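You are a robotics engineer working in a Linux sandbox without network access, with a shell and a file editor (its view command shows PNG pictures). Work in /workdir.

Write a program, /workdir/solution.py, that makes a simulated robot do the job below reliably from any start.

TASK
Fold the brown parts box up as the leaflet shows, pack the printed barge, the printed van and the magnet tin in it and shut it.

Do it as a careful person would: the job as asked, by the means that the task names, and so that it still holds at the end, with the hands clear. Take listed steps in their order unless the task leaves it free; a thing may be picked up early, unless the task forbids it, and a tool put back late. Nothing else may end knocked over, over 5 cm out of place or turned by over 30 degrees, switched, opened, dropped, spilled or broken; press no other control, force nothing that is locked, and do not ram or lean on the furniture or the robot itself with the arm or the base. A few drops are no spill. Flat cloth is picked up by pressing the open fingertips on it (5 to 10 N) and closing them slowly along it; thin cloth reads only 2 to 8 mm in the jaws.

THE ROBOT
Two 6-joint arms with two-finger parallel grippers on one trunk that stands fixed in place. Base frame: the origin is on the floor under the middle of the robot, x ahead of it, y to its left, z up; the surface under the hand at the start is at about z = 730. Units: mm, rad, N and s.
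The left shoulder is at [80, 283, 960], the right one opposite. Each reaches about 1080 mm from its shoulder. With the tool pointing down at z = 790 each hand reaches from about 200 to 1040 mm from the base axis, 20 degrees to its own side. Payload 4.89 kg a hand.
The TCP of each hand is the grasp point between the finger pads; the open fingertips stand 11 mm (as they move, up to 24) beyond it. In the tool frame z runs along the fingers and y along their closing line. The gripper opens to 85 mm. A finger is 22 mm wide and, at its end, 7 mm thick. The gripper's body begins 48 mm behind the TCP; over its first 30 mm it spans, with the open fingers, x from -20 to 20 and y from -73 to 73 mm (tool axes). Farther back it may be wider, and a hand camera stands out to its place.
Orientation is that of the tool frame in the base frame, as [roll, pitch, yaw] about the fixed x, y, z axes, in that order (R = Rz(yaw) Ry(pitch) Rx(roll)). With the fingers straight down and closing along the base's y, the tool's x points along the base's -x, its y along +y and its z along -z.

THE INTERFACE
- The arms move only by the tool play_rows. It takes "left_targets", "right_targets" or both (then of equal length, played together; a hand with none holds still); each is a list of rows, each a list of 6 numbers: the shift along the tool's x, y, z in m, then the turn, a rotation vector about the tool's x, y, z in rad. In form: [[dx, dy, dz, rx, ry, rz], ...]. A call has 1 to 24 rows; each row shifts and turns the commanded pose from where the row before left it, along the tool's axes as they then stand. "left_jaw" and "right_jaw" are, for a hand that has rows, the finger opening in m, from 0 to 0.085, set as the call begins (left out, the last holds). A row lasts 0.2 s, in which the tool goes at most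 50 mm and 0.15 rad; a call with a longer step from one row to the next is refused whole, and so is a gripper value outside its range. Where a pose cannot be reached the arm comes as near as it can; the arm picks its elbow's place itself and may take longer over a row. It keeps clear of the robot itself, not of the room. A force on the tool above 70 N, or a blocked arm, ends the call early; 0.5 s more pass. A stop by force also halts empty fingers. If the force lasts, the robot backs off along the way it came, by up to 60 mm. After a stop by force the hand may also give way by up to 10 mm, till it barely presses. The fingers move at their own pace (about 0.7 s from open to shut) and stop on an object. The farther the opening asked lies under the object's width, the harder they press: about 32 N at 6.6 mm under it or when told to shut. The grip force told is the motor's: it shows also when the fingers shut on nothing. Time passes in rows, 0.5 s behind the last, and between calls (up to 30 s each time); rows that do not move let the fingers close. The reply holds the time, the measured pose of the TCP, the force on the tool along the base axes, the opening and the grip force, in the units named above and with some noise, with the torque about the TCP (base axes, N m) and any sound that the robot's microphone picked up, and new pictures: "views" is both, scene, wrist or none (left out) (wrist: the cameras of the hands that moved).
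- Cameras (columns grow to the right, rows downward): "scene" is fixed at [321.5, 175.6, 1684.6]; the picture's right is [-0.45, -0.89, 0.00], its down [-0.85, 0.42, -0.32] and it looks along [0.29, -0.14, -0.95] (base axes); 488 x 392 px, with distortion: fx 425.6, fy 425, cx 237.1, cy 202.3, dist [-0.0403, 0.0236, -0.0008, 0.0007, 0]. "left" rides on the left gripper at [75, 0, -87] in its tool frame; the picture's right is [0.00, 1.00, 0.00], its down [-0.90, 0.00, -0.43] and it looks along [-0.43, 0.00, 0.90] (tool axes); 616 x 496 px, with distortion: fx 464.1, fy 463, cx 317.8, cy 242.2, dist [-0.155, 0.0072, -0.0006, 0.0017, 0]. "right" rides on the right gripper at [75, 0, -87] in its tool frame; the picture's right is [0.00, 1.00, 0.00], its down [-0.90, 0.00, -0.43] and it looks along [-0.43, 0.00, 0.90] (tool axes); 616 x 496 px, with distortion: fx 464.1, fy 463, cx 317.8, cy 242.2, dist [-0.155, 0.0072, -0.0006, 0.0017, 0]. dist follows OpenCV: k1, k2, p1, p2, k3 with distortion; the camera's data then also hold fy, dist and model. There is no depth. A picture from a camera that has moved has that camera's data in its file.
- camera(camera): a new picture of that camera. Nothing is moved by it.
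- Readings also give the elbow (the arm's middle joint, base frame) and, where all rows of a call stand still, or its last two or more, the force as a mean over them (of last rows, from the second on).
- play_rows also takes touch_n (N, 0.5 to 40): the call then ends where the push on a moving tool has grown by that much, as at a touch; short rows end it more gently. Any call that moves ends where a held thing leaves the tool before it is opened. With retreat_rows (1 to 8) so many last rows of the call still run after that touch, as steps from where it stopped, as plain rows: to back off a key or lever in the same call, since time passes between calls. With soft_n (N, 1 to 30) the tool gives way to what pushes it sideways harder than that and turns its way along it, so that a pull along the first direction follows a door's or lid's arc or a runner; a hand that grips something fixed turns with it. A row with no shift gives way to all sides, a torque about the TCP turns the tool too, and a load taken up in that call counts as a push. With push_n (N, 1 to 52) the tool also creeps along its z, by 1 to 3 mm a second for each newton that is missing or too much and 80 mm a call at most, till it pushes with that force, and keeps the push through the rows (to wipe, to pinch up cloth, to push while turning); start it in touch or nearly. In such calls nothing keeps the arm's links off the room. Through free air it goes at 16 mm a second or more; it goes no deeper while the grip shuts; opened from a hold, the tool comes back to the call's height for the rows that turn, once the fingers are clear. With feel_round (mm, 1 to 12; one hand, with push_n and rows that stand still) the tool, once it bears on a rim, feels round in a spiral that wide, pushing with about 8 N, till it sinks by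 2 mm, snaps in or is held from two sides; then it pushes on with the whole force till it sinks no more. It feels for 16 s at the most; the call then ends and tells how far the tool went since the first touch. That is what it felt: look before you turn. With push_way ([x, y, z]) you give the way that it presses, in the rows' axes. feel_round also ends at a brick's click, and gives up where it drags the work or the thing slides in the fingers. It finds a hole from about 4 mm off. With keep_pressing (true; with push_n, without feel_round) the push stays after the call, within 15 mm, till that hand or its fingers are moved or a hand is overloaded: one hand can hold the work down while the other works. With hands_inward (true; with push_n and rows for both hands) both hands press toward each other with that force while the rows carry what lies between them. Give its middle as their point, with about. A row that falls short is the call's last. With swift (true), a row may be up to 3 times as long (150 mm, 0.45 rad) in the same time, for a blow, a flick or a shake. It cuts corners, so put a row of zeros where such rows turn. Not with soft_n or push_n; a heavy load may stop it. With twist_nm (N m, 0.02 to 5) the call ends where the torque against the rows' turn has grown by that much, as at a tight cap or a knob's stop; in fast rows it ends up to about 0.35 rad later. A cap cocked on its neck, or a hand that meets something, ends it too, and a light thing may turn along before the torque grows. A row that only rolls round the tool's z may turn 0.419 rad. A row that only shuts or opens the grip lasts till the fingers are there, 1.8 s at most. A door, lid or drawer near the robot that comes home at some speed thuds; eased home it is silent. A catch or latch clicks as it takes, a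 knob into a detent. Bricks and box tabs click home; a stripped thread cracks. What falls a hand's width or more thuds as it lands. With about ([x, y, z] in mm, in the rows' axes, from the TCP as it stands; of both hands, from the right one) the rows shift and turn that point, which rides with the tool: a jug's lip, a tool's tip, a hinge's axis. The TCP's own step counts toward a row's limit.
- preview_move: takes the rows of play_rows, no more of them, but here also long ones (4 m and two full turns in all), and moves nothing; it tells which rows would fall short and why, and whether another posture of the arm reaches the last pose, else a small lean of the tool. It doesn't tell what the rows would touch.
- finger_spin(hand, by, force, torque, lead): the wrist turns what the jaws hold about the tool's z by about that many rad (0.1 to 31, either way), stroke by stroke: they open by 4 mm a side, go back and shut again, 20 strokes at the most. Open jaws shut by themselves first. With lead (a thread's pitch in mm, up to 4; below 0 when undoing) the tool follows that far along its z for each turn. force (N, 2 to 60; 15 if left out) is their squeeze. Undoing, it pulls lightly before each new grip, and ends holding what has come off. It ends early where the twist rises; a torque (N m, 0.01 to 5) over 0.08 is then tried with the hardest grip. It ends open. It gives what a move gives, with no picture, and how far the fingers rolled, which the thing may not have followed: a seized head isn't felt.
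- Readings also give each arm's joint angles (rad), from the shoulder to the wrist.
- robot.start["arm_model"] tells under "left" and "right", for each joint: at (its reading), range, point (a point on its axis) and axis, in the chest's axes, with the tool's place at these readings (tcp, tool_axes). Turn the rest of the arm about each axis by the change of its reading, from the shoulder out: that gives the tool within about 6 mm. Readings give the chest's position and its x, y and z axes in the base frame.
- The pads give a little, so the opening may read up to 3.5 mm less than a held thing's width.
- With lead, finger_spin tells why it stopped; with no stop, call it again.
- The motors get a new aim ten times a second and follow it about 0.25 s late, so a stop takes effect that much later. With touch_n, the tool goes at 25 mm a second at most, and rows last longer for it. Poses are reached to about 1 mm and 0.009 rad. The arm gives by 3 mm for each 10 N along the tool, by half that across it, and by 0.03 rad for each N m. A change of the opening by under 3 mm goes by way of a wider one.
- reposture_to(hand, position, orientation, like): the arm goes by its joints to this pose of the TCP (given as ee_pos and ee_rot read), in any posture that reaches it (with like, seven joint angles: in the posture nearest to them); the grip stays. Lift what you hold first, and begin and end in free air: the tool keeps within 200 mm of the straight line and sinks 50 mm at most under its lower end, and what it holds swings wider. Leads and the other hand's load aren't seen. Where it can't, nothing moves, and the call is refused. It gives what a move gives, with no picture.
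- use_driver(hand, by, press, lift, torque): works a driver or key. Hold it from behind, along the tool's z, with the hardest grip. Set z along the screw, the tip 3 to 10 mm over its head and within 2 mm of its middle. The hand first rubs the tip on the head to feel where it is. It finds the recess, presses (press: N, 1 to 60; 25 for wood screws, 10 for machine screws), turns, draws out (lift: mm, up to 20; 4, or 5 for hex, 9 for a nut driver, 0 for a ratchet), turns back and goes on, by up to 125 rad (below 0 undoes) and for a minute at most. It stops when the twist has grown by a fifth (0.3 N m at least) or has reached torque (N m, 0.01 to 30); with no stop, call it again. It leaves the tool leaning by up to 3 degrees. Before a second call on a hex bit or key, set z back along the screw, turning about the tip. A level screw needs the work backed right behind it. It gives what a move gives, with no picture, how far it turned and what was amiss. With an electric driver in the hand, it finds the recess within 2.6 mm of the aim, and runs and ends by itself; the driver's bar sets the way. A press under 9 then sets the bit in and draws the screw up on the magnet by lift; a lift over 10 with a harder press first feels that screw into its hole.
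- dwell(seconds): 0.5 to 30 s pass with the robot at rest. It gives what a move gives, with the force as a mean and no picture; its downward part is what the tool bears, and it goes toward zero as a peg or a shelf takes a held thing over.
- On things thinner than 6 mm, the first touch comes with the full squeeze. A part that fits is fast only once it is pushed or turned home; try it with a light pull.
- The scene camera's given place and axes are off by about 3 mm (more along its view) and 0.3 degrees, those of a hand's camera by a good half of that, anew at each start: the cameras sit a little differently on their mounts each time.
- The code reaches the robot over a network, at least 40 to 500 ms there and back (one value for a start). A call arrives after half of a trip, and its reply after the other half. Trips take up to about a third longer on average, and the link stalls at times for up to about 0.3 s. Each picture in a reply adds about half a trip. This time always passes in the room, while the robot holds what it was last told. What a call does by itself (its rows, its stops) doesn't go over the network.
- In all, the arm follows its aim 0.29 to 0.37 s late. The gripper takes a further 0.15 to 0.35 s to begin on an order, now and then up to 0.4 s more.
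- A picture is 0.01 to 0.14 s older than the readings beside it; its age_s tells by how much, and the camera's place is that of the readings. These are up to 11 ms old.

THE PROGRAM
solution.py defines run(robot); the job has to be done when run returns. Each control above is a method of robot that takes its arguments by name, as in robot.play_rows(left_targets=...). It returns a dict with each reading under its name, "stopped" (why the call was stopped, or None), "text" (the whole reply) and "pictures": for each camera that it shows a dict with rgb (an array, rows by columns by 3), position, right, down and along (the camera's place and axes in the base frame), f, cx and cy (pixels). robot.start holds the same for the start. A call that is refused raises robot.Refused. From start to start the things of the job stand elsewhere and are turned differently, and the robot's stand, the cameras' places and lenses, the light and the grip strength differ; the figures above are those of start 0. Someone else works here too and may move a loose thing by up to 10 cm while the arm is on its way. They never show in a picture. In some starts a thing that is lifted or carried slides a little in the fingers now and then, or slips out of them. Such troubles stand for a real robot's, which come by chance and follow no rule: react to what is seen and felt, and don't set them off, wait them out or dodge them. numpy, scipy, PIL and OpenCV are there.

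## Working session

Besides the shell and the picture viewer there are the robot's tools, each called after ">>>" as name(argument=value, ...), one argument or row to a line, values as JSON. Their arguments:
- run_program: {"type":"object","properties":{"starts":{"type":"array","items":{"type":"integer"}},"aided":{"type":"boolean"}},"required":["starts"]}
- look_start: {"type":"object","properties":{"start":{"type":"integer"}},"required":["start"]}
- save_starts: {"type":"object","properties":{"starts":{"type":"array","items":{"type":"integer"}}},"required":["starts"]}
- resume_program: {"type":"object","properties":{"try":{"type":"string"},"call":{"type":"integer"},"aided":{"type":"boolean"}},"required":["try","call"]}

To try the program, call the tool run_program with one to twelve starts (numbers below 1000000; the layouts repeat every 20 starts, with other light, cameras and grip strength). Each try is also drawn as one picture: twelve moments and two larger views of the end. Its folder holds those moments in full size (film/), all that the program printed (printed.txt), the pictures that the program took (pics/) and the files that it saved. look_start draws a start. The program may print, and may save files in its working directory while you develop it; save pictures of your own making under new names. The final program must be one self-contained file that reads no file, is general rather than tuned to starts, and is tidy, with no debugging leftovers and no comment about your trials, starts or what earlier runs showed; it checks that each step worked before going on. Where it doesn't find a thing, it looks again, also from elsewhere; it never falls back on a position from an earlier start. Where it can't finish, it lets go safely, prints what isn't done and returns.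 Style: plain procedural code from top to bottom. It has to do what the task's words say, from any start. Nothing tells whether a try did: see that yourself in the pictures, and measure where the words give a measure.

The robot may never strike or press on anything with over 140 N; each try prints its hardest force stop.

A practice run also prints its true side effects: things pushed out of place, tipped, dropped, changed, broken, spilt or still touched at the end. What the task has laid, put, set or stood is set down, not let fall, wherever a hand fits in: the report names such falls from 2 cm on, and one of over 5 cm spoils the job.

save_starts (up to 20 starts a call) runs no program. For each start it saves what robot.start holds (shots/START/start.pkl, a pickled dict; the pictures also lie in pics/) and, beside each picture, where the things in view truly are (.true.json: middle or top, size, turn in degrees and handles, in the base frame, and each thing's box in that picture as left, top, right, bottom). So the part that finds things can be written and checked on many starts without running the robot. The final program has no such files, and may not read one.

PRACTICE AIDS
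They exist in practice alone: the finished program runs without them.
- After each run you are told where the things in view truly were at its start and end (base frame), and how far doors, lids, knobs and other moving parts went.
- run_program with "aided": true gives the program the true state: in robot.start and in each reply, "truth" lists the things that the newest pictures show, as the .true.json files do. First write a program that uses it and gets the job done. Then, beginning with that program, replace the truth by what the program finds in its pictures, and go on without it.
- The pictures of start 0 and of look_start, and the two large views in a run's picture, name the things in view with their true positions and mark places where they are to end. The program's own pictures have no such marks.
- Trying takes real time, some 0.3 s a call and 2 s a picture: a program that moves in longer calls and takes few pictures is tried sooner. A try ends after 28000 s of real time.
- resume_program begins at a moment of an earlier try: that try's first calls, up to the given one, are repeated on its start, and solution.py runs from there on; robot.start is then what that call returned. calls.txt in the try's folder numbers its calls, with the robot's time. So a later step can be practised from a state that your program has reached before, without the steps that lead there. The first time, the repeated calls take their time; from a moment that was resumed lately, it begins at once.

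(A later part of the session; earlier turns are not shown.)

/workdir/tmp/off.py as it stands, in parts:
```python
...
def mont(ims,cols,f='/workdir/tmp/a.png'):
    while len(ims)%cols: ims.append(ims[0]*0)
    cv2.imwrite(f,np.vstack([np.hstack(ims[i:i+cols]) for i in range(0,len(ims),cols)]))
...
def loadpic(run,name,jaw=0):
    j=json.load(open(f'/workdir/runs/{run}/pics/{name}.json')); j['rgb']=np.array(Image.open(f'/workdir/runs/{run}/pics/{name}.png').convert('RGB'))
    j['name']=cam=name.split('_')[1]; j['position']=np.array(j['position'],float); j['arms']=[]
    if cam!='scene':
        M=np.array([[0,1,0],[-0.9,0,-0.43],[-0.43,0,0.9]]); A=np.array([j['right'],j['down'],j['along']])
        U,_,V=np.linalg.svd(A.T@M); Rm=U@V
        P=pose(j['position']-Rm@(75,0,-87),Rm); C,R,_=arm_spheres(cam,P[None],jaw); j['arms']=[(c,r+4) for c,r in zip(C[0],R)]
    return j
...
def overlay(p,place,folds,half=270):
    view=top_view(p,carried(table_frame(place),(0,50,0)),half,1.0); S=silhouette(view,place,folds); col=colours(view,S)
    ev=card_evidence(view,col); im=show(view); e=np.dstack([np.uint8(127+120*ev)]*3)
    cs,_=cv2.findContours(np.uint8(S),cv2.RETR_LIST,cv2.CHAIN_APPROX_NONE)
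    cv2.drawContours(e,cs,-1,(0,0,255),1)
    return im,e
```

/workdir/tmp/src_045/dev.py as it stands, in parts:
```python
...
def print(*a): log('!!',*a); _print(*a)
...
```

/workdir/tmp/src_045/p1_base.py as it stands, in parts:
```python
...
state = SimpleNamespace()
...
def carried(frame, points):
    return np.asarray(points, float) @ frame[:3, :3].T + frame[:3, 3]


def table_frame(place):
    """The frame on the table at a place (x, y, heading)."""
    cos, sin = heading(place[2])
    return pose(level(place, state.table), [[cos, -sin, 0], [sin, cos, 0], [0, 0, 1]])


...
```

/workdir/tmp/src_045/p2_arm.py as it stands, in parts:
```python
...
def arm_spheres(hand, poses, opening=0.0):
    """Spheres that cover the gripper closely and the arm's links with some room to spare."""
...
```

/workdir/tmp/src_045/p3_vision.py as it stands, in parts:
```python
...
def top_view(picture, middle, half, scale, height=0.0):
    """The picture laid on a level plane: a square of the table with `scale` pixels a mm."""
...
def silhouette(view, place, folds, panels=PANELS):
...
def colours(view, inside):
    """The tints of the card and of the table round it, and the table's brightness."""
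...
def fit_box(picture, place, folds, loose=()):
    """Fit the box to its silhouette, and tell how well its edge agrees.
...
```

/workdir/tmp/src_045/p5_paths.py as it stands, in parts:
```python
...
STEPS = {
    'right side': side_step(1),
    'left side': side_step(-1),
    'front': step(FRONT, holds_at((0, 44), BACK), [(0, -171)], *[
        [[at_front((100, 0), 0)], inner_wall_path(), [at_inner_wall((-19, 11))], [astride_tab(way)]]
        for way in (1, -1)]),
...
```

>>> run_program(
  starts=[40,41,42,43,44,45,46,47,48,49,50,51],
)

```text
start 40: the program ran to its end; ended at 1284 s after 392 calls; force stops 0; side effects: none; picture: runs/045_start40/film.png
truly, at the start (base frame, mm): brown parts box middle [587.0, 86.0, 731.0], turned -8.0 degrees; printed barge middle [462.0, 236.0, 739.0], turned 159.0 degrees; brown parts box inside top [587.0, 88.0, 733.0], turned -8.0 degrees; printed van middle [798.0, 150.0, 739.0], turned -70.0 degrees; magnet tin middle [707.0, -139.0, 738.0], turned -70.0 degrees; brown parts box lid flap middle [621.0, 321.0, 731.0], turned to 0.0 degrees (shut 90.0, open 0.0); brown parts box inner wall middle [568.0, -48.0, 731.0], turned to -0.0 degrees (shut 90.0, open 0.0); brown parts box left lid wing middle [519.0, 264.0, 731.0], turned to 0.0 degrees (shut 90.0, open 0.0); brown parts box wall top middle [571.0, -23.0, 731.0], turned to -0.0 degrees (shut 90.0, open 0.0); brown parts box lid middle [611.0, 248.0, 731.0], turned to -0.0 degrees (shut 90.0, open 0.0); brown parts box right front ear middle [678.0, -15.0, 731.0], turned to -0.0 degrees (shut 90.0, open 0.0); brown parts box front wall middle [575.0, 3.0, 731.0], turned to -0.0 degrees (shut 90.0, open 0.0); brown parts box left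 back ear middle [496.0, 184.0, 731.0], turned to -0.0 degrees (shut 90.0, open 0.0); brown parts box right lid wing middle [704.0, 237.0, 731.0], turned to 0.0 degrees (shut 90.0, open 0.0); brown parts box back wall middle [599.0, 169.0, 731.0], turned to 0.0 degrees (shut 90.0, open 0.0); brown parts box left front ear middle [472.0, 15.0, 731.0], turned to -0.0 degrees (shut 90.0, open 0.0)
truly, at the end (base frame, mm): brown parts box middle [605.0, -42.0, 731.0], turned 0.0 degrees; printed barge middle [566.0, -41.0, 742.0], turned 90.0 degrees; brown parts box inside top [605.0, -40.0, 733.0], turned 0.0 degrees; printed van middle [633.0, -58.0, 742.0], turned 2.0 degrees; magnet tin middle [634.0, -19.0, 741.0], turned 0.0 degrees
truly, parts that move: brown parts box lid flap turns from 90 (shut) to 0 (open) degrees: 0 at the start, 0 to 116.6 on the way, 85.1 at the end; brown parts box inner wall turns from 90 (shut) to 0 (open) degrees: -0 at the start, -0 to 139.3 on the way, 87.8 at the end; brown parts box left lid wing turns from 90 (shut) to 0 (open) degrees: 0 at the start, 0 to 168.5 on the way, 96.8 at the end; brown parts box wall top turns from 90 (shut) to 0 (open) degrees: -0 at the start, -0 to 95.1 on the way, 91.3 at the end; brown parts box lid turns from 90 (shut) to 0 (open) degrees: -0 at the start, -0.2 to 94.5 on the way, 94.5 at the end; brown parts box right front ear turns from 90 (shut) to 0 (open) degrees: -0 at the start, -34.9 to 163.5 on the way, 89.6 at the end; brown parts box front wall turns from 90 (shut) to 0 (open) degrees: -0 at the start, -0 to 90.9 on the way, 89.4 at the end; brown parts box left back ear turns from 90 (shut) to 0 (open) degrees: -0 at the start, -67.1 to 157.3 on the way, 89.4 at the end
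The box is folded, packed and shut.

start 41: the program ran to its end; ended at 1086 s after 360 calls; force stops 0; side effects: none; picture: runs/045_start41/film.png
truly, at the start (base frame, mm): brown parts box middle [558.0, -9.0, 731.0], turned -46.0 degrees; printed barge middle [360.0, 94.0, 739.0], turned 172.0 degrees; brown parts box inside top [559.0, -7.0, 733.0], turned -46.0 degrees; printed van middle [674.0, -198.0, 739.0], turned -97.0 degrees; magnet tin middle [844.0, -260.0, 738.0], turned -115.0 degrees; brown parts box left lid wing middle [613.0, 174.0, 731.0], turned to 0.0 degrees (shut 90.0, open 0.0); brown parts box left back ear middle [546.0, 124.0, 731.0], turned to 0.0 degrees (shut 90.0, open 0.0); brown parts box lid middle [676.0, 105.0, 731.0], turned to -0.0 degrees (shut 90.0, open 0.0); brown parts box back wall middle [619.0, 50.0, 731.0], turned to -0.0 degrees (shut 90.0, open 0.0); brown parts box left side middle [486.0, 66.0, 731.0], turned to 0.0 degrees (shut 90.0, open 0.0); brown parts box lid flap middle [729.0, 157.0, 731.0], turned to 0.0 degrees (shut 90.0, open 0.0); parts box leaflet middle [838.0, 245.0, 863.0], turned -44.0 degrees; brown parts box right lid wing middle [742.0, 39.0, 731.0], turned to 0.0 degrees (shut 90.0, open 0.0); brown parts box right back ear middle [690.0, -25.0, 731.0], turned to 0.0 degrees (shut 90.0, open 0.0); brown parts box left front ear middle [423.0, 6.0, 731.0], turned to -0.0 degrees (shut 90.0, open 0.0); brown parts box right front ear middle [568.0, -144.0, 731.0], turned to -0.0 degrees (shut 90.0, open 0.0)
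truly, at the end (base frame, mm): brown parts box middle [499.0, -84.0, 731.0], turned -45.0 degrees; printed barge middle [475.0, -50.0, 742.0], turned -135.0 degrees; brown parts box inside top [500.0, -82.0, 733.0], turned -45.0 degrees; printed van middle [506.0, -112.0, 742.0], turned 135.0 degrees; magnet tin middle [537.0, -81.0, 741.0], turned -45.0 degrees
truly, parts that move: brown parts box left lid wing turns from 90 (shut) to 0 (open) degrees: 0 at the start, 0 to 170.2 on the way, 97.4 at the end; brown parts box left back ear turns from 90 (shut) to 0 (open) degrees: 0 at the start, -36.9 to 164.8 on the way, 89.4 at the end; brown parts box lid turns from 90 (shut) to 0 (open) degrees: -0 at the start, -0.2 to 90.9 on the way, 90.9 at the end; brown parts box back wall turns from 90 (shut) to 0 (open) degrees: -0 at the start, -0.3 to 90.6 on the way, 87 at the end; brown parts box left side turns from 90 (shut) to 0 (open) degrees: 0 at the start, 0 to 148.7 on the way, 90.7 at the end; brown parts box lid flap turns from 90 (shut) to 0 (open) degrees: 0 at the start, 0 to 117 on the way, 88.2 at the end; brown parts box right lid wing turns from 90 (shut) to 0 (open) degrees: 0 at the start, 0 to 167.9 on the way, 95.9 at the end; brown parts box right back ear turns from 90 (shut) to 0 (open) degrees: 0 at the start, -61.4 to 159.1 on the way, 89.4 at the end
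pack: the fingers missed the tin
The box is folded, packed and shut.

start 42: the program ran to its end; ended at 1233 s after 383 calls; force stops 0; side effects: none; picture: runs/045_start42/film.png
truly, at the start (base frame, mm): brown parts box middle [553.0, -80.0, 731.0], turned -48.0 degrees; printed barge middle [508.0, 214.0, 739.0], turned -103.0 degrees; brown parts box inside top [554.0, -78.0, 733.0], turned -48.0 degrees; printed van middle [780.0, -126.0, 739.0], turned -110.0 degrees; magnet tin middle [693.0, -239.0, 738.0], turned -47.0 degrees; brown parts box left back ear middle [546.0, 54.0, 731.0], turned to 0.0 degrees (shut 90.0, open 0.0); brown parts box left lid wing middle [614.0, 101.0, 731.0], turned to 0.0 degrees (shut 90.0, open 0.0); brown parts box left side middle [484.0, -2.0, 731.0], turned to 0.0 degrees (shut 90.0, open 0.0); brown parts box lid middle [675.0, 29.0, 731.0], turned to -0.0 degrees (shut 90.0, open 0.0); brown parts box back wall middle [616.0, -23.0, 731.0], turned to -0.0 degrees (shut 90.0, open 0.0); parts box leaflet middle [777.0, 238.0, 863.0], turned -31.0 degrees; brown parts box lid flap middle [730.0, 79.0, 731.0], turned to 0.0 degrees (shut 90.0, open 0.0); brown parts box right front ear middle [558.0, -215.0, 731.0], turned to -0.0 degrees (shut 90.0, open 0.0); brown parts box left front ear middle [419.0, -60.0, 731.0], turned to -0.0 degrees (shut 90.0, open 0.0); brown parts box right lid wing middle [739.0, -39.0, 731.0], turned to 0.0 degrees (shut 90.0, open 0.0); brown parts box right side middle [623.0, -157.0, 731.0], turned to 0.0 degrees (shut 90.0, open 0.0)
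truly, at the end (base frame, mm): brown parts box middle [484.0, -60.0, 731.0], turned -76.0 degrees; printed barge middle [482.0, -20.0, 742.0], turned -166.0 degrees; brown parts box inside top [486.0, -59.0, 733.0], turned -76.0 degrees; printed van middle [478.0, -94.0, 742.0], turned -77.0 degrees; magnet tin middle [515.0, -80.0, 741.0], turned -76.0 degrees
truly, parts that move: brown parts box left back ear turns from 90 (shut) to 0 (open) degrees: 0 at the start, -60.5 to 161 on the way, 89.4 at the end; brown parts box left lid wing turns from 90 (shut) to 0 (open) degrees: 0 at the start, 0 to 165.7 on the way, 95.2 at the end; brown parts box left side turns from 90 (shut) to 0 (open) degrees: 0 at the start, 0 to 155.1 on the way, 89.6 at the end; brown parts box lid turns from 90 (shut) to 0 (open) degrees: -0 at the start, -0.2 to 92.6 on the way, 92.6 at the end; brown parts box back wall turns from 90 (shut) to 0 (open) degrees: -0 at the start, -0.1 to 90.6 on the way, 87.2 at the end; brown parts box lid flap turns from 90 (shut) to 0 (open) degrees: 0 at the start, 0 to 109.6 on the way, 86.9 at the end; brown parts box right front ear turns from 90 (shut) to 0 (open) degrees: -0 at the start, -54.7 to 163 on the way, 89.6 at the end; brown parts box left front ear turns from 90 (shut) to 0 (open) degrees: -0 at the start, -60.6 to 161.2 on the way, 89.6 at the end
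The box is folded, packed and shut.

start 43: the program ran to its end; ended at 1255 s after 405 calls; force stops 0; side effects: none; picture: runs/045_start43/film.png
truly, at the start (base frame, mm): brown parts box middle [586.0, 196.0, 731.0], turned 136.0 degrees; printed barge middle [324.0, 181.0, 739.0], turned 177.0 degrees; brown parts box inside top [585.0, 195.0, 733.0], turned 136.0 degrees; printed van middle [803.0, -25.0, 739.0], turned -148.0 degrees; magnet tin middle [677.0, -3.0, 738.0], turned -104.0 degrees; brown parts box right front ear middle [571.0, 331.0, 731.0], turned to -0.0 degrees (shut 90.0, open 0.0); brown parts box right side middle [511.0, 268.0, 731.0], turned to 0.0 degrees (shut 90.0, open 0.0); brown parts box front wall middle [644.0, 257.0, 731.0], turned to -0.0 degrees (shut 90.0, open 0.0); brown parts box wall top middle [662.0, 276.0, 731.0], turned to -0.0 degrees (shut 90.0, open 0.0); brown parts box left lid wing middle [540.0, 11.0, 731.0], turned to 0.0 degrees (shut 90.0, open 0.0); brown parts box inner wall middle [680.0, 295.0, 731.0], turned to 0.0 degrees (shut 90.0, open 0.0); parts box leaflet middle [813.0, 381.0, 863.0], turned -46.0 degrees; brown parts box right back ear middle [453.0, 207.0, 731.0], turned to 0.0 degrees (shut 90.0, open 0.0); brown parts box left back ear middle [604.0, 64.0, 731.0], turned to 0.0 degrees (shut 90.0, open 0.0); brown parts box back wall middle [528.0, 135.0, 731.0], turned to -0.0 degrees (shut 90.0, open 0.0); brown parts box left front ear middle [721.0, 187.0, 731.0], turned to -0.0 degrees (shut 90.0, open 0.0)
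truly, at the end (base frame, mm): brown parts box inside top [552.0, 258.0, 733.0], turned 154.0 degrees
truly, parts that move: brown parts box right front ear turns from 90 (shut) to 0 (open) degrees: -0 at the start, -63.4 to 164.3 on the way, 89.6 at the end; brown parts box right side turns from 90 (shut) to 0 (open) degrees: 0 at the start, 0 to 156 on the way, 91.4 at the end; brown parts box front wall turns from 90 (shut) to 0 (open) degrees: -0 at the start, -0 to 90.9 on the way, 89.3 at the end; brown parts box wall top turns from 90 (shut) to 0 (open) degrees: -0 at the start, -0 to 95.8 on the way, 89.8 at the end; brown parts box left lid wing turns from 90 (shut) to 0 (open) degrees: 0 at the start, 0 to 169.4 on the way, 97 at the end; brown parts box inner wall turns from 90 (shut) to 0 (open) degrees: 0 at the start, 0 to 136.6 on the way, 89.3 at the end; brown parts box right back ear turns from 90 (shut) to 0 (open) degrees: 0 at the start, -63.4 to 164.6 on the way, 89.4 at the end; brown parts box left back ear turns from 90 (shut) to 0 (open) degrees: 0 at the start, -52.2 to 151.9 on the way, 89.3 at the end
The box is folded, packed and shut.

start 44: the program ran to its end; ended at 1195 s after 375 calls; force stops 0; side effects: none; picture: runs/045_start44/film.png
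truly, at the start (base frame, mm): brown parts box middle [579.0, -155.0, 731.0], turned -36.0 degrees; printed barge middle [545.0, 154.0, 739.0], turned -21.0 degrees; brown parts box inside top [580.0, -153.0, 733.0], turned -36.0 degrees; printed van middle [738.0, -257.0, 739.0], turned -53.0 degrees; magnet tin middle [832.0, -190.0, 738.0], turned 49.0 degrees; brown parts box left lid wing middle [601.0, 34.0, 731.0], turned to 0.0 degrees (shut 90.0, open 0.0); brown parts box left back ear middle [544.0, -26.0, 731.0], turned to 0.0 degrees (shut 90.0, open 0.0); brown parts box lid flap middle [719.0, 38.0, 731.0], turned to 0.0 degrees (shut 90.0, open 0.0); brown parts box lid middle [675.0, -23.0, 731.0], turned to -0.0 degrees (shut 90.0, open 0.0); brown parts box inner wall middle [499.0, -265.0, 731.0], turned to -0.0 degrees (shut 90.0, open 0.0); brown parts box back wall middle [629.0, -87.0, 731.0], turned to -0.0 degrees (shut 90.0, open 0.0); brown parts box wall top middle [514.0, -244.0, 731.0], turned to -0.0 degrees (shut 90.0, open 0.0); brown parts box right front ear middle [612.0, -286.0, 731.0], turned to -0.0 degrees (shut 90.0, open 0.0); parts box leaflet middle [892.0, 181.0, 863.0], turned -42.0 degrees; brown parts box front wall middle [530.0, -223.0, 731.0], turned to -0.0 degrees (shut 90.0, open 0.0); brown parts box left side middle [495.0, -94.0, 731.0], turned to 0.0 degrees (shut 90.0, open 0.0)
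truly, at the end (base frame, mm): brown parts box middle [563.0, -156.0, 731.0], turned -38.0 degrees; printed barge middle [532.0, -130.0, 742.0], turned -127.0 degrees; brown parts box inside top [564.0, -155.0, 733.0], turned -38.0 degrees; printed van middle [577.0, -186.0, 742.0], turned -37.0 degrees; magnet tin middle [601.0, -151.0, 741.0], turned 142.0 degrees
truly, parts that move: brown parts box left lid wing turns from 90 (shut) to 0 (open) degrees: 0 at the start, 0 to 164 on the way, 94.1 at the end; brown parts box left back ear turns from 90 (shut) to 0 (open) degrees: 0 at the start, -53.9 to 165.6 on the way, 89.4 at the end; brown parts box lid flap turns from 90 (shut) to 0 (open) degrees: 0 at the start, 0 to 116.6 on the way, 87.8 at the end; brown parts box lid turns from 90 (shut) to 0 (open) degrees: -0 at the start, -0.1 to 91.4 on the way, 91.4 at the end; brown parts box inner wall turns from 90 (shut) to 0 (open) degrees: -0 at the start, -0 to 138.1 on the way, 87.8 at the end; brown parts box back wall turns from 90 (shut) to 0 (open) degrees: -0 at the start, -0.3 to 90.6 on the way, 87.1 at the end; brown parts box wall top turns from 90 (shut) to 0 (open) degrees: -0 at the start, -0 to 93.8 on the way, 91.3 at the end; brown parts box right front ear turns from 90 (shut) to 0 (open) degrees: -0 at the start, -50.1 to 158.3 on the way, 89.6 at the end
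The box is folded, packed and shut.

start 45: the program ran to its end; ended at 1198 s after 376 calls; force stops 0; side effects: none; picture: runs/045_start45/film.png
truly, at the start (base frame, mm): brown parts box middle [593.0, 63.0, 731.0], turned -80.0 degrees; printed barge middle [465.0, 215.0, 739.0], turned -133.0 degrees; brown parts box inside top [594.0, 64.0, 733.0], turned -80.0 degrees; printed van middle [744.0, -90.0, 739.0], turned 139.0 degrees; magnet tin middle [872.0, -106.0, 738.0], turned 98.0 degrees; parts box leaflet middle [856.0, 361.0, 863.0], turned -48.0 degrees; brown parts box right front ear middle [524.0, -54.0, 731.0], turned to -0.0 degrees (shut 90.0, open 0.0); brown parts box right side middle [610.0, -39.0, 731.0], turned to 0.0 degrees (shut 90.0, open 0.0); brown parts box left back ear middle [658.0, 180.0, 731.0], turned to 0.0 degrees (shut 90.0, open 0.0); brown parts box left lid wing middle [741.0, 183.0, 731.0], turned to 0.0 degrees (shut 90.0, open 0.0); brown parts box right back ear middle [692.0, -25.0, 731.0], turned to 0.0 degrees (shut 90.0, open 0.0); brown parts box left side middle [576.0, 166.0, 731.0], turned to 0.0 degrees (shut 90.0, open 0.0); brown parts box wall top middle [484.0, 45.0, 731.0], turned to -0.0 degrees (shut 90.0, open 0.0); brown parts box inner wall middle [459.0, 41.0, 731.0], turned to 0.0 degrees (shut 90.0, open 0.0); brown parts box front wall middle [510.0, 49.0, 731.0], turned to -0.0 degrees (shut 90.0, open 0.0); brown parts box left front ear middle [490.0, 152.0, 731.0], turned to -0.0 degrees (shut 90.0, open 0.0)
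truly, at the end (base frame, mm): brown parts box middle [532.0, 75.0, 731.0], turned -80.0 degrees; brown parts box inside top [533.0, 75.0, 733.0], turned -80.0 degrees
truly, parts that move: brown parts box right front ear turns from 90 (shut) to 0 (open) degrees: -0 at the start, -60.7 to 160.2 on the way, 89.6 at the end; brown parts box right side turns from 90 (shut) to 0 (open) degrees: 0 at the start, 0 to 155.1 on the way, 89.6 at the end; brown parts box left back ear turns from 90 (shut) to 0 (open) degrees: 0 at the start, -65.6 to 164.4 on the way, 89.4 at the end; brown parts box left lid wing turns from 90 (shut) to 0 (open) degrees: 0 at the start, 0 to 166.6 on the way, 95.5 at the end; brown parts box right back ear turns from 90 (shut) to 0 (open) degrees: 0 at the start, -60.7 to 158.4 on the way, 89.4 at the end; brown parts box left side turns from 90 (shut) to 0 (open) degrees: 0 at the start, 0 to 156.7 on the way, 91.5 at the end; brown parts box wall top turns from 90 (shut) to 0 (open) degrees: -0 at the start, -0 to 93.8 on the way, 92 at the end; brown parts box inner wall turns from 90 (shut) to 0 (open) degrees: 0 at the start, 0 to 111.4 on the way, 87.1 at the end
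pack: the fingers missed the barge
The box is folded, packed and shut.

start 46: the program ran to its end; ended at 389 s after 114 calls; force stops 0; side effects: none; picture: runs/045_start46/film.png
truly, at the start (base frame, mm): brown parts box middle [600.0, -71.0, 731.0], turned -22.0 degrees; printed barge middle [479.0, 138.0, 739.0], turned 132.0 degrees; brown parts box inside top [601.0, -69.0, 733.0], turned -22.0 degrees; printed van middle [800.0, -114.0, 739.0], turned -150.0 degrees; magnet tin middle [759.0, -343.0, 738.0], turned -76.0 degrees; brown parts box left lid wing middle [576.0, 118.0, 731.0], turned to 0.0 degrees (shut 90.0, open 0.0); brown parts box lid flap middle [690.0, 149.0, 731.0], turned to 0.0 degrees (shut 90.0, open 0.0); brown parts box lid middle [662.0, 80.0, 731.0], turned to -0.0 degrees (shut 90.0, open 0.0); brown parts box left back ear middle [536.0, 46.0, 731.0], turned to 0.0 degrees (shut 90.0, open 0.0); brown parts box back wall middle [632.0, 7.0, 731.0], turned to -0.0 degrees (shut 90.0, open 0.0); parts box leaflet middle [860.0, 228.0, 863.0], turned -46.0 degrees; brown parts box right lid wing middle [749.0, 48.0, 731.0], turned to 0.0 degrees (shut 90.0, open 0.0); brown parts box inner wall middle [549.0, -196.0, 731.0], turned to 0.0 degrees (shut 90.0, open 0.0); brown parts box left side middle [504.0, -31.0, 731.0], turned to 0.0 degrees (shut 90.0, open 0.0); brown parts box right back ear middle [728.0, -33.0, 731.0], turned to 0.0 degrees (shut 90.0, open 0.0); brown parts box wall top middle [559.0, -173.0, 731.0], turned to -0.0 degrees (shut 90.0, open 0.0)
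truly, at the end (base frame, mm): brown parts box middle [603.0, -83.0, 731.0], turned -22.0 degrees; printed barge middle [479.0, 138.0, 739.0], turned 132.0 degrees; brown parts box inside top [603.0, -82.0, 733.0], turned -22.0 degrees; printed van middle [800.0, -114.0, 739.0], turned -150.0 degrees; brown parts box right side middle [678.0, -113.0, 754.0], turned to 92.4 degrees (shut 90.0, open 0.0); brown parts box right back ear middle [720.0, -45.0, 754.0], turned to -34.5 degrees (shut 90.0, open 0.0); brown parts box right front ear middle [662.0, -195.0, 755.0], turned to -34.5 degrees (shut 90.0, open 0.0); brown parts box back wall middle [634.0, -5.0, 732.0], turned to 0.0 degrees (shut 90.0, open 0.0); brown parts box front wall middle [572.0, -162.0, 732.0], turned to 0.0 degrees (shut 90.0, open 0.0); brown parts box wall top middle [562.0, -186.0, 732.0], turned to -0.0 degrees (shut 90.0, open 0.0); brown parts box inner wall middle [553.0, -209.0, 732.0], turned to -0.0 degrees (shut 90.0, open 0.0); brown parts box right lid wing middle [751.0, 36.0, 732.0], turned to -0.0 degrees (shut 90.0, open 0.0); brown parts box left side middle [506.0, -45.0, 732.0], turned to 0.1 degrees (shut 90.0, open 0.0); brown parts box lid middle [663.0, 68.0, 732.0], turned to -0.0 degrees (shut 90.0, open 0.0); brown parts box left back ear middle [537.0, 33.0, 732.0], turned to 0.1 degrees (shut 90.0, open 0.0); brown parts box left front ear middle [474.0, -126.0, 732.0], turned to 0.0 degrees (shut 90.0, open 0.0)
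truly, parts that move: brown parts box left lid wing turns from 90 (shut) to 0 (open) degrees: 0 at the start, 0 to 0 on the way, 0 at the end; brown parts box lid flap turns from 90 (shut) to 0 (open) degrees: 0 at the start, 0 to 0 on the way, -0 at the end; brown parts box lid turns from 90 (shut) to 0 (open) degrees: -0 at the start, -0.1 to -0 on the way, -0 at the end; brown parts box left back ear turns from 90 (shut) to 0 (open) degrees: 0 at the start, 0 to 0.1 on the way, 0.1 at the end; brown parts box back wall turns from 90 (shut) to 0 (open) degrees: -0 at the start, -0 to 0.2 on the way, 0 at the end; brown parts box right lid wing turns from 90 (shut) to 0 (open) degrees: 0 at the start, 0 to 0 on the way, -0 at the end; brown parts box inner wall turns from 90 (shut) to 0 (open) degrees: 0 at the start, 0 to 0 on the way, -0 at the end; brown parts box left side turns from 90 (shut) to 0 (open) degrees: 0 at the start, 0 to 0.1 on the way, 0.1 at the end
fold_side: the box is not to be seen
fold_side: the box is not to be seen
fold_side: the box is not to be seen
fold_side: the box is not to be seen
fold_side: the box is not to be seen
Not done: fold the left side, fold the right ears, fold the left ears, fold and lock the front wall, fold the right wing, fold the left wing, crease the flap, raise the back wall, pack the van, pack the barge, pack the tin, shut the lid, take the hands away

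start 47: the program ran to its end; ended at 1105 s after 364 calls; force stops 0; side effects: none; picture: runs/045_start47/film.png
truly, at the start (base frame, mm): brown parts box middle [528.0, -57.0, 731.0], turned -78.0 degrees; printed barge middle [587.0, 225.0, 739.0], turned 150.0 degrees; brown parts box inside top [529.0, -57.0, 733.0], turned -78.0 degrees; printed van middle [776.0, -176.0, 739.0], turned 0.0 degrees; magnet tin middle [530.0, -258.0, 738.0], turned 81.0 degrees; yellow tray middle [605.0, -475.0, 742.0], turned -90.0 degrees; brown parts box right front ear middle [465.0, -177.0, 731.0], turned to -0.0 degrees (shut 90.0, open 0.0); brown parts box right side middle [550.0, -159.0, 731.0], turned to 0.0 degrees (shut 90.0, open 0.0); brown parts box right back ear middle [632.0, -141.0, 731.0], turned to 0.0 degrees (shut 90.0, open 0.0); brown parts box left back ear middle [588.0, 62.0, 731.0], turned to 0.0 degrees (shut 90.0, open 0.0); brown parts box left side middle [506.0, 44.0, 731.0], turned to 0.0 degrees (shut 90.0, open 0.0); brown parts box front wall middle [445.0, -75.0, 731.0], turned to -0.0 degrees (shut 90.0, open 0.0); brown parts box wall top middle [420.0, -81.0, 731.0], turned to -0.0 degrees (shut 90.0, open 0.0); brown parts box right lid wing middle [710.0, -114.0, 731.0], turned to 0.0 degrees (shut 90.0, open 0.0); brown parts box inner wall middle [395.0, -86.0, 731.0], turned to -0.0 degrees (shut 90.0, open 0.0); brown parts box left lid wing middle [670.0, 69.0, 731.0], turned to 0.0 degrees (shut 90.0, open 0.0)
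truly, at the end (base frame, mm): brown parts box middle [513.0, -45.0, 731.0], turned -64.0 degrees; printed barge middle [504.0, -4.0, 742.0], turned -154.0 degrees; brown parts box inside top [515.0, -45.0, 733.0], turned -64.0 degrees; printed van middle [511.0, -72.0, 742.0], turned -63.0 degrees; magnet tin middle [550.0, -54.0, 741.0], turned 115.0 degrees; thumb nut middle [633.0, -639.0, 832.0], turned -90.0 degrees; yellow tray middle [605.0, -475.0, 742.0], turned -90.0 degrees
truly, parts that move: brown parts box right front ear turns from 90 (shut) to 0 (open) degrees: -0 at the start, -62.5 to 162.3 on the way, 89.6 at the end; brown parts box right side turns from 90 (shut) to 0 (open) degrees: 0 at the start, 0 to 155.7 on the way, 91.1 at the end; brown parts box right back ear turns from 90 (shut) to 0 (open) degrees: 0 at the start, -62.5 to 162.5 on the way, 89.4 at the end; brown parts box left back ear turns from 90 (shut) to 0 (open) degrees: 0 at the start, -52.4 to 163.1 on the way, 89.4 at the end; brown parts box left side turns from 90 (shut) to 0 (open) degrees: 0 at the start, 0 to 152.7 on the way, 91.3 at the end; brown parts box front wall turns from 90 (shut) to 0 (open) degrees: -0 at the start, -0.2 to 90.8 on the way, 89.4 at the end; brown parts box wall top turns from 90 (shut) to 0 (open) degrees: -0 at the start, -0 to 93.9 on the way, 91.6 at the end; brown parts box right lid wing turns from 90 (shut) to 0 (open) degrees: 0 at the start, 0 to 166.6 on the way, 95.3 at the end
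The box is folded, packed and shut.

start 48: the program ran to its end; ended at 1103 s after 355 calls; force stops 0; side effects: none; picture: runs/045_start48/film.png
truly, at the start (base frame, mm): brown parts box middle [626.0, -57.0, 731.0], turned -31.0 degrees; printed barge middle [440.0, 83.0, 739.0], turned -97.0 degrees; brown parts box inside top [627.0, -55.0, 733.0], turned -31.0 degrees; printed van middle [789.0, -259.0, 739.0], turned -179.0 degrees; magnet tin middle [808.0, -132.0, 738.0], turned -107.0 degrees; brown parts box left lid wing middle [631.0, 133.0, 731.0], turned to 0.0 degrees (shut 90.0, open 0.0); brown parts box right front ear middle [671.0, -185.0, 731.0], turned to -0.0 degrees (shut 90.0, open 0.0); brown parts box lid flap middle [749.0, 147.0, 731.0], turned to 0.0 degrees (shut 90.0, open 0.0); brown parts box lid middle [710.0, 83.0, 731.0], turned to -0.0 degrees (shut 90.0, open 0.0); brown parts box left back ear middle [580.0, 68.0, 731.0], turned to 0.0 degrees (shut 90.0, open 0.0); brown parts box back wall middle [670.0, 15.0, 731.0], turned to -0.0 degrees (shut 90.0, open 0.0); parts box leaflet middle [903.0, 242.0, 863.0], turned -48.0 degrees; brown parts box inner wall middle [557.0, -173.0, 731.0], turned to 0.0 degrees (shut 90.0, open 0.0); brown parts box right side middle [716.0, -110.0, 731.0], turned to 0.0 degrees (shut 90.0, open 0.0); brown parts box wall top middle [570.0, -151.0, 731.0], turned to -0.0 degrees (shut 90.0, open 0.0); brown parts box right lid wing middle [792.0, 37.0, 731.0], turned to 0.0 degrees (shut 90.0, open 0.0)
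truly, at the end (base frame, mm): brown parts box middle [577.0, -92.0, 731.0], turned -32.0 degrees; printed barge middle [545.0, -65.0, 742.0], turned -122.0 degrees; brown parts box inside top [578.0, -90.0, 733.0], turned -32.0 degrees; printed van middle [590.0, -120.0, 742.0], turned 149.0 degrees; magnet tin middle [614.0, -83.0, 741.0], turned -31.0 degrees
truly, parts that move: brown parts box left lid wing turns from 90 (shut) to 0 (open) degrees: 0 at the start, 0 to 166.1 on the way, 95.2 at the end; brown parts box right front ear turns from 90 (shut) to 0 (open) degrees: -0 at the start, -60.2 to 161 on the way, 89.6 at the end; brown parts box lid flap turns from 90 (shut) to 0 (open) degrees: 0 at the start, 0 to 115.1 on the way, 86.4 at the end; brown parts box lid turns from 90 (shut) to 0 (open) degrees: -0 at the start, -0.2 to 93.1 on the way, 93.1 at the end; brown parts box left back ear turns from 90 (shut) to 0 (open) degrees: 0 at the start, -31.6 to 166.1 on the way, 89.4 at the end; brown parts box back wall turns from 90 (shut) to 0 (open) degrees: -0 at the start, -0.3 to 90.6 on the way, 87.2 at the end; brown parts box inner wall turns from 90 (shut) to 0 (open) degrees: 0 at the start, 0 to 135.7 on the way, 87.7 at the end; brown parts box right side turns from 90 (shut) to 0 (open) degrees: 0 at the start, 0 to 155 on the way, 90.9 at the end
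The box is folded, packed and shut.

start 49: the program ran to its end; ended at 1277 s after 372 calls; force stops 0; side effects: none; picture: runs/045_start49/film.png
truly, at the start (base frame, mm): brown parts box middle [735.0, 117.0, 731.0], turned 123.0 degrees; printed barge middle [494.0, 232.0, 739.0], turned -1.0 degrees; brown parts box inside top [734.0, 116.0, 733.0], turned 123.0 degrees; printed van middle [736.0, -180.0, 739.0], turned 60.0 degrees; magnet tin middle [764.0, -88.0, 738.0], turned -96.0 degrees; brown parts box right front ear middle [751.0, 251.0, 731.0], turned to -0.0 degrees (shut 90.0, open 0.0); brown parts box right side middle [678.0, 204.0, 731.0], turned to 0.0 degrees (shut 90.0, open 0.0); brown parts box right back ear middle [609.0, 158.0, 731.0], turned to 0.0 degrees (shut 90.0, open 0.0); brown parts box left lid wing middle [648.0, -52.0, 731.0], turned to 0.0 degrees (shut 90.0, open 0.0); parts box leaflet middle [918.0, 310.0, 863.0], turned -45.0 degrees; brown parts box left back ear middle [722.0, -16.0, 731.0], turned to 0.0 degrees (shut 90.0, open 0.0); yellow tray middle [1011.0, -297.0, 742.0], turned -45.0 degrees; brown parts box right lid wing middle [545.0, 104.0, 731.0], turned to 0.0 degrees (shut 90.0, open 0.0); brown parts box front wall middle [806.0, 163.0, 731.0], turned to -0.0 degrees (shut 90.0, open 0.0); brown parts box wall top middle [828.0, 177.0, 731.0], turned to -0.0 degrees (shut 90.0, open 0.0); brown parts box inner wall middle [849.0, 191.0, 731.0], turned to 0.0 degrees (shut 90.0, open 0.0)
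truly, at the end (base frame, mm): brown parts box middle [703.0, 133.0, 731.0], turned 126.0 degrees; brown parts box inside top [702.0, 132.0, 733.0], turned 126.0 degrees
truly, parts that move: brown parts box right front ear turns from 90 (shut) to 0 (open) degrees: -0 at the start, -52.6 to 161 on the way, 89.6 at the end; brown parts box right side turns from 90 (shut) to 0 (open) degrees: 0 at the start, 0 to 152.7 on the way, 90 at the end; brown parts box right back ear turns from 90 (shut) to 0 (open) degrees: 0 at the start, -52.5 to 164.1 on the way, 89.4 at the end; brown parts box left lid wing turns from 90 (shut) to 0 (open) degrees: 0 at the start, 0 to 168.1 on the way, 97.2 at the end; brown parts box left back ear turns from 90 (shut) to 0 (open) degrees: 0 at the start, -59.6 to 159.6 on the way, 89.4 at the end; brown parts box right lid wing turns from 90 (shut) to 0 (open) degrees: 0 at the start, 0 to 168.3 on the way, 97.4 at the end; brown parts box front wall turns from 90 (shut) to 0 (open) degrees: -0 at the start, -0.2 to 90.6 on the way, 89.4 at the end; brown parts box wall top turns from 90 (shut) to 0 (open) degrees: -0 at the start, -0 to 97.6 on the way, 93.9 at the end
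The box is folded, packed and shut.

start 50: the program ran to its end; ended at 1102 s after 355 calls; force stops 0; side effects: none; picture: runs/045_start50/film.png
truly, at the start (base frame, mm): brown parts box middle [593.0, 105.0, 731.0], turned 13.0 degrees; printed barge middle [396.0, 168.0, 739.0], turned -114.0 degrees; brown parts box inside top [593.0, 106.0, 733.0], turned 13.0 degrees; printed van middle [754.0, -138.0, 739.0], turned 134.0 degrees; magnet tin middle [766.0, -24.0, 738.0], turned 137.0 degrees; brown parts box lid flap middle [539.0, 336.0, 731.0], turned to 0.0 degrees (shut 90.0, open 0.0); brown parts box left front ear middle [512.0, -4.0, 731.0], turned to -0.0 degrees (shut 90.0, open 0.0); brown parts box inner wall middle [624.0, -28.0, 731.0], turned to 0.0 degrees (shut 90.0, open 0.0); brown parts box right lid wing middle [647.0, 287.0, 731.0], turned to 0.0 degrees (shut 90.0, open 0.0); parts box leaflet middle [857.0, 328.0, 863.0], turned -49.0 degrees; brown parts box wall top middle [619.0, -3.0, 731.0], turned to -0.0 degrees (shut 90.0, open 0.0); brown parts box lid middle [556.0, 264.0, 731.0], turned to -0.0 degrees (shut 90.0, open 0.0); brown parts box front wall middle [613.0, 22.0, 731.0], turned to -0.0 degrees (shut 90.0, open 0.0); brown parts box right back ear middle [676.0, 210.0, 731.0], turned to 0.0 degrees (shut 90.0, open 0.0); brown parts box left side middle [492.0, 81.0, 731.0], turned to 0.0 degrees (shut 90.0, open 0.0); brown parts box left lid wing middle [465.0, 245.0, 731.0], turned to 0.0 degrees (shut 90.0, open 0.0)
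truly, at the end (base frame, mm): brown parts box middle [618.0, -2.0, 731.0], turned 13.0 degrees; brown parts box inside top [617.0, -1.0, 733.0], turned 13.0 degrees
truly, parts that move: brown parts box lid flap turns from 90 (shut) to 0 (open) degrees: 0 at the start, 0 to 112.3 on the way, 86.2 at the end; brown parts box left front ear turns from 90 (shut) to 0 (open) degrees: -0 at the start, -63.4 to 159.2 on the way, 89.6 at the end; brown parts box inner wall turns from 90 (shut) to 0 (open) degrees: 0 at the start, 0 to 139.5 on the way, 86.9 at the end; brown parts box right lid wing turns from 90 (shut) to 0 (open) degrees: 0 at the start, 0 to 169.1 on the way, 96.6 at the end; brown parts box wall top turns from 90 (shut) to 0 (open) degrees: -0 at the start, -0 to 95.1 on the way, 92.2 at the end; brown parts box lid turns from 90 (shut) to 0 (open) degrees: -0 at the start, -0.2 to 93.4 on the way, 93.4 at the end; brown parts box front wall turns from 90 (shut) to 0 (open) degrees: -0 at the start, -0.2 to 90.9 on the way, 89.4 at the end; brown parts box right back ear turns from 90 (shut) to 0 (open) degrees: 0 at the start, -58.9 to 161.6 on the way, 89.4 at the end
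The box is folded, packed and shut.

start 51: the program ran to its end; ended at 1373 s after 398 calls; force stops 0; side effects: none; picture: runs/045_start51/film.png
truly, at the start (base frame, mm): brown parts box middle [629.0, 71.0, 731.0], turned -70.0 degrees; printed barge middle [549.0, 279.0, 739.0], turned -166.0 degrees; brown parts box inside top [631.0, 72.0, 733.0], turned -70.0 degrees; printed van middle [761.0, -141.0, 739.0], turned 179.0 degrees; magnet tin middle [927.0, -118.0, 738.0], turned -22.0 degrees; brown parts box left side middle [594.0, 169.0, 731.0], turned to 0.0 degrees (shut 90.0, open 0.0); brown parts box right front ear middle [583.0, -56.0, 731.0], turned to -0.0 degrees (shut 90.0, open 0.0); brown parts box left back ear middle [673.0, 197.0, 731.0], turned to 0.0 degrees (shut 90.0, open 0.0); brown parts box left front ear middle [513.0, 140.0, 731.0], turned to -0.0 degrees (shut 90.0, open 0.0); brown parts box right side middle [665.0, -27.0, 731.0], turned to 0.0 degrees (shut 90.0, open 0.0); brown parts box left lid wing middle [754.0, 215.0, 731.0], turned to 0.0 degrees (shut 90.0, open 0.0); brown parts box right back ear middle [743.0, 2.0, 731.0], turned to 0.0 degrees (shut 90.0, open 0.0); brown parts box wall top middle [526.0, 34.0, 731.0], turned to -0.0 degrees (shut 90.0, open 0.0); brown parts box inner wall middle [502.0, 26.0, 731.0], turned to 0.0 degrees (shut 90.0, open 0.0); brown parts box front wall middle [550.0, 43.0, 731.0], turned to -0.0 degrees (shut 90.0, open 0.0); brown parts box back wall middle [709.0, 100.0, 731.0], turned to -0.0 degrees (shut 90.0, open 0.0)
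truly, at the end (base frame, mm): brown parts box middle [551.0, 17.0, 731.0], turned -69.0 degrees; brown parts box inside top [552.0, 18.0, 733.0], turned -69.0 degrees
truly, parts that move: brown parts box left side turns from 90 (shut) to 0 (open) degrees: 0 at the start, 0 to 151.5 on the way, 89.9 at the end; brown parts box right front ear turns from 90 (shut) to 0 (open) degrees: -0 at the start, -53.5 to 161.5 on the way, 89.6 at the end; brown parts box left back ear turns from 90 (shut) to 0 (open) degrees: 0 at the start, -48.3 to 165.6 on the way, 89.4 at the end; brown parts box left front ear turns from 90 (shut) to 0 (open) degrees: -0 at the start, -48.3 to 163.1 on the way, 89.6 at the end; brown parts box right side turns from 90 (shut) to 0 (open) degrees: 0 at the start, 0 to 153 on the way, 89.9 at the end; brown parts box left lid wing turns from 90 (shut) to 0 (open) degrees: 0 at the start, 0 to 167.7 on the way, 96.6 at the end; brown parts box right back ear turns from 90 (shut) to 0 (open) degrees: 0 at the start, -53.4 to 159.3 on the way, 89.4 at the end; brown parts box wall top turns from 90 (shut) to 0 (open) degrees: -0 at the start, -0 to 93.9 on the way, 92.7 at the end
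fold_ears: the box is not to be seen
pack: the fingers missed the van
The box is folded, packed and shut.
```

```bash
cd /workdir; ls runs/045_start46/pics/*.png | xargs -n1 basename | tr '\n' ' '; python3 - <<'E'
import cv2,numpy as np,glob
f=sorted(glob.glob('/workdir/runs/045_start46/pics/*.png'))[3:]
f=f[5:14]
ims=[]
for x in f:
    i=cv2.resize(cv2.imread(x),(400,322)); cv2.putText(i,x.split('/')[-1][:-4],(4,16),0,0.5,(0,0,255),1); ims.append(i)
while len(ims)%3: ims.append(ims[0]*0)
cv2.imwrite('/workdir/tmp/a.png',np.vstack([np.hstack(ims[i:i+3]) for i in range(0,len(ims),3)]))
E
```

```text
000_left.png 000_right.png 000_scene.png 007_scene.png 010_right.png 014_right.png 020_left.png 023_scene.png 032_right.png 042_right.png 070_right.png 078_left.png 085_scene.png 087_right.png 095_left.png 102_scene.png 104_right.png 111_left.png 118_scene.png 120_right.png 127_left.png 134_scene.png 136_right.png 143_left.png 
```

View /workdir/tmp/a.png

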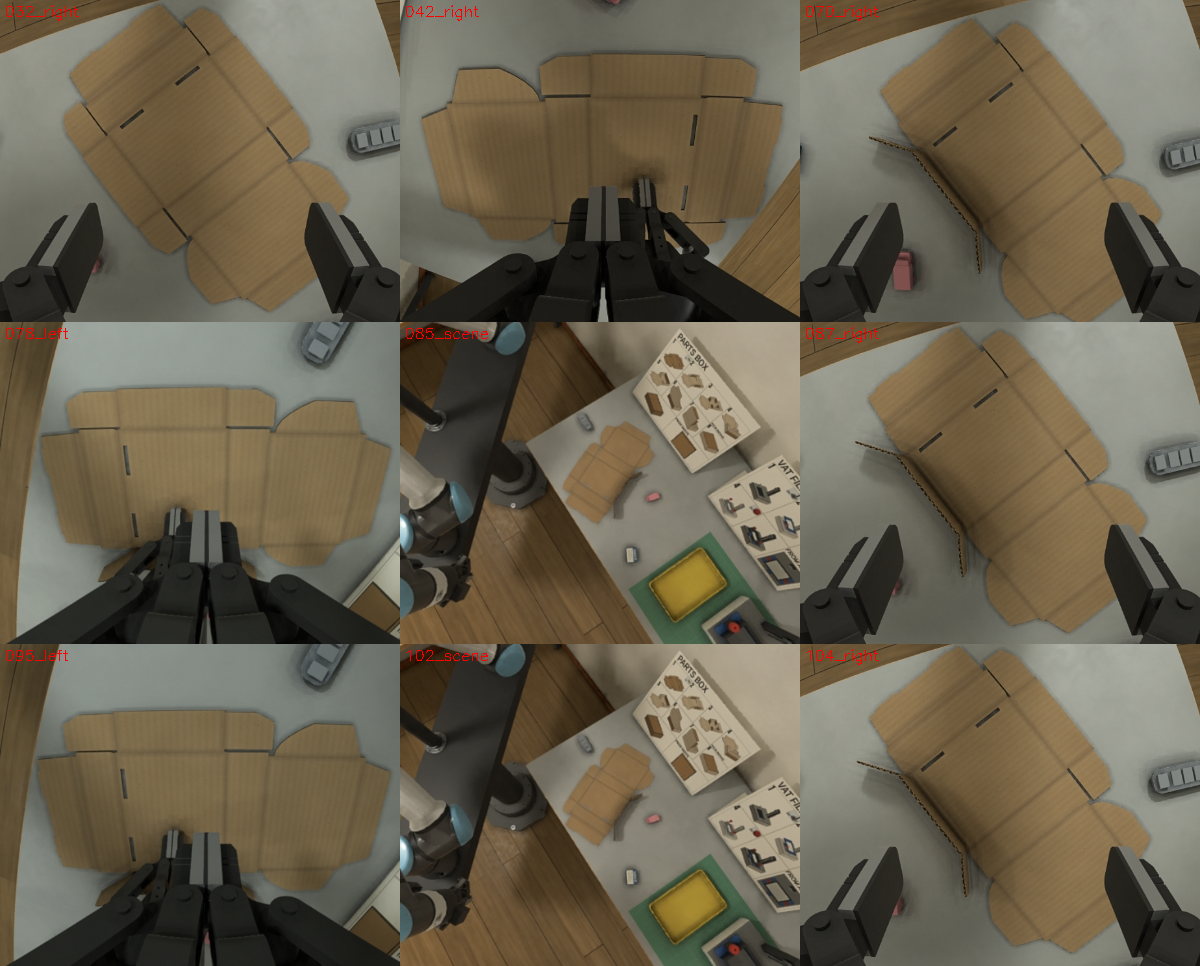

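```bash
cd /workdir; cat > tmp/t3.py <<'E'
exec(open('/workdir/tmp/off.py').read())
state.table=730.; state.box=np.array([603,-83,-22.]); state.folds={'right side':91,'right front ear':-35,'right back ear':-35}; state.unsure=[]
p=loadpic('045_start46','078_left',0)
r=fit_box(p,state.box,state.folds); print(r)
view=top_view(p,carried(table_frame(state.box),(0,50,0)),270,1.0); S=silhouette(view,state.box,state.folds); print(colours(view,S))
im,e=overlay(p,r.place,state.folds); mont([im,e],2)
E
python3 tmp/t3.py
```

```text
namespace(place=array([605.8, -86. , -21.8]), folds={'right side': 91, 'right front ear': -35, 'right back ear': -35}, agreement=np.float32(0.74021363), colour=namespace(card=array([0.1, 0.3], dtype=float32), table=array([-0. ,  0.1], dtype=float32), light=np.float32(4.964454)))
namespace(card=array([0.1, 0.3], dtype=float32), table=array([-0. ,  0.1], dtype=float32), light=np.float32(4.964454))
```

View /workdir/tmp/a.png

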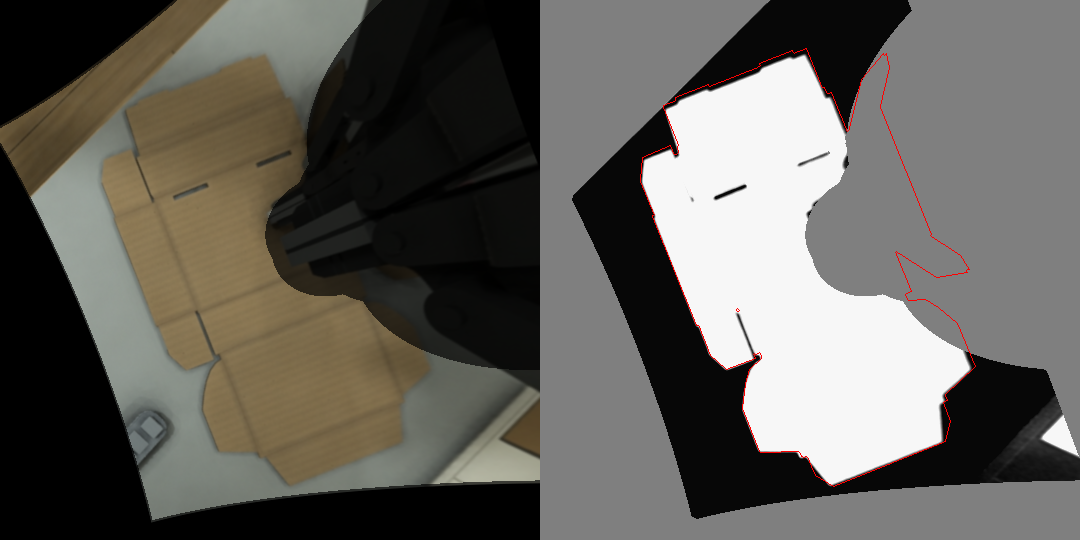

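```bash
cd /workdir; cat > tmp/t3.py <<'E'
exec(open('/workdir/tmp/off.py').read())
state.table=730.; T=np.array([603,-83,-22.]); state.folds={'right side':91,'right front ear':-35,'right back ear':-35}; state.unsure=[]
for name in ('078_left','095_left'):
  for other in (0,1):
    p=loadpic('045_start46',name,0)
    if other:
        C,R,_=arm_spheres('right',(table_frame(T)@STEPS['left side'].holds[0])[None],0); p['arms']+=[(c,r+3) for c,r in zip(C[0],R)]
    out=[]
    for d in ((0,0,0),(3,0,0),(0,3,0),(-3,-3,1),(3,-3,-1)):
        r=fit_box(p,T+d,state.folds); out.append('%.2f'%r.agreement)
    for dz in (-6,-4,-2,2,4,6):
        q=dict(p); q['position']=p['position']+dz*np.array(p['along'])
        r=fit_box(q,T,state.folds); out.append('%+d:%.2f'%(dz,r.agreement))
    print(name,other,*out)
for name in ('010_right','014_right','020_left'):
    p=loadpic('045_start46',name,85); out=[]
    for dz in (-9,-6,-3,0,3,6,9):
        q=dict(p); q['position']=p['position']+dz*np.array(p['along'])
        r=fit_box(q,np.array([600,-71,-22.]),{}); out.append('%+d:%.2f'%(dz,r.agreement))
    print(name,*out)
E
python3 tmp/t3.py; grep -h -B1 -A0 "SEE \(left\|right\) True" runs/044*/log.txt runs/039*/log.txt | grep fit | awk '{print $2}' | sort | uniq -c | head -30 | tr '\n' ' '
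```

```text
078_left 0 0.74 0.74 0.74 0.73 0.74 -6:0.94 -4:0.93 -2:0.86 +2:0.65 +4:0.59 +6:0.52
078_left 1 0.74 0.74 0.74 0.73 0.74 -6:0.94 -4:0.93 -2:0.86 +2:0.65 +4:0.59 +6:0.52
095_left 0 0.73 0.73 0.73 0.74 0.73 -6:0.94 -4:0.93 -2:0.85 +2:0.64 +4:0.58 +6:0.47
095_left 1 0.73 0.73 0.73 0.74 0.73 -6:0.94 -4:0.93 -2:0.85 +2:0.64 +4:0.58 +6:0.47
010_right -9:0.78 -6:0.85 -3:0.94 +0:0.95 +3:0.89 +6:0.77 +9:0.59
014_right -9:0.79 -6:0.92 -3:0.96 +0:0.97 +3:0.95 +6:0.83 +9:0.70
020_left -9:0.97 -6:0.97 -3:0.91 +0:0.81 +3:0.68 +6:0.54 +9:0.49
      1 0.63       1 0.69       3 0.70       5 0.74       2 0.75       3 0.76       4 0.77       4 0.78       7 0.79       5 0.80      12 0.81      15 0.82       7 0.83       9 0.84       9 0.85       8 0.86      23 0.87      21 0.88      29 0.89      24 0.90      37 0.91      53 0.92      66 0.93      79 0.94      87 0.95      66 0.96      10 0.97 
```

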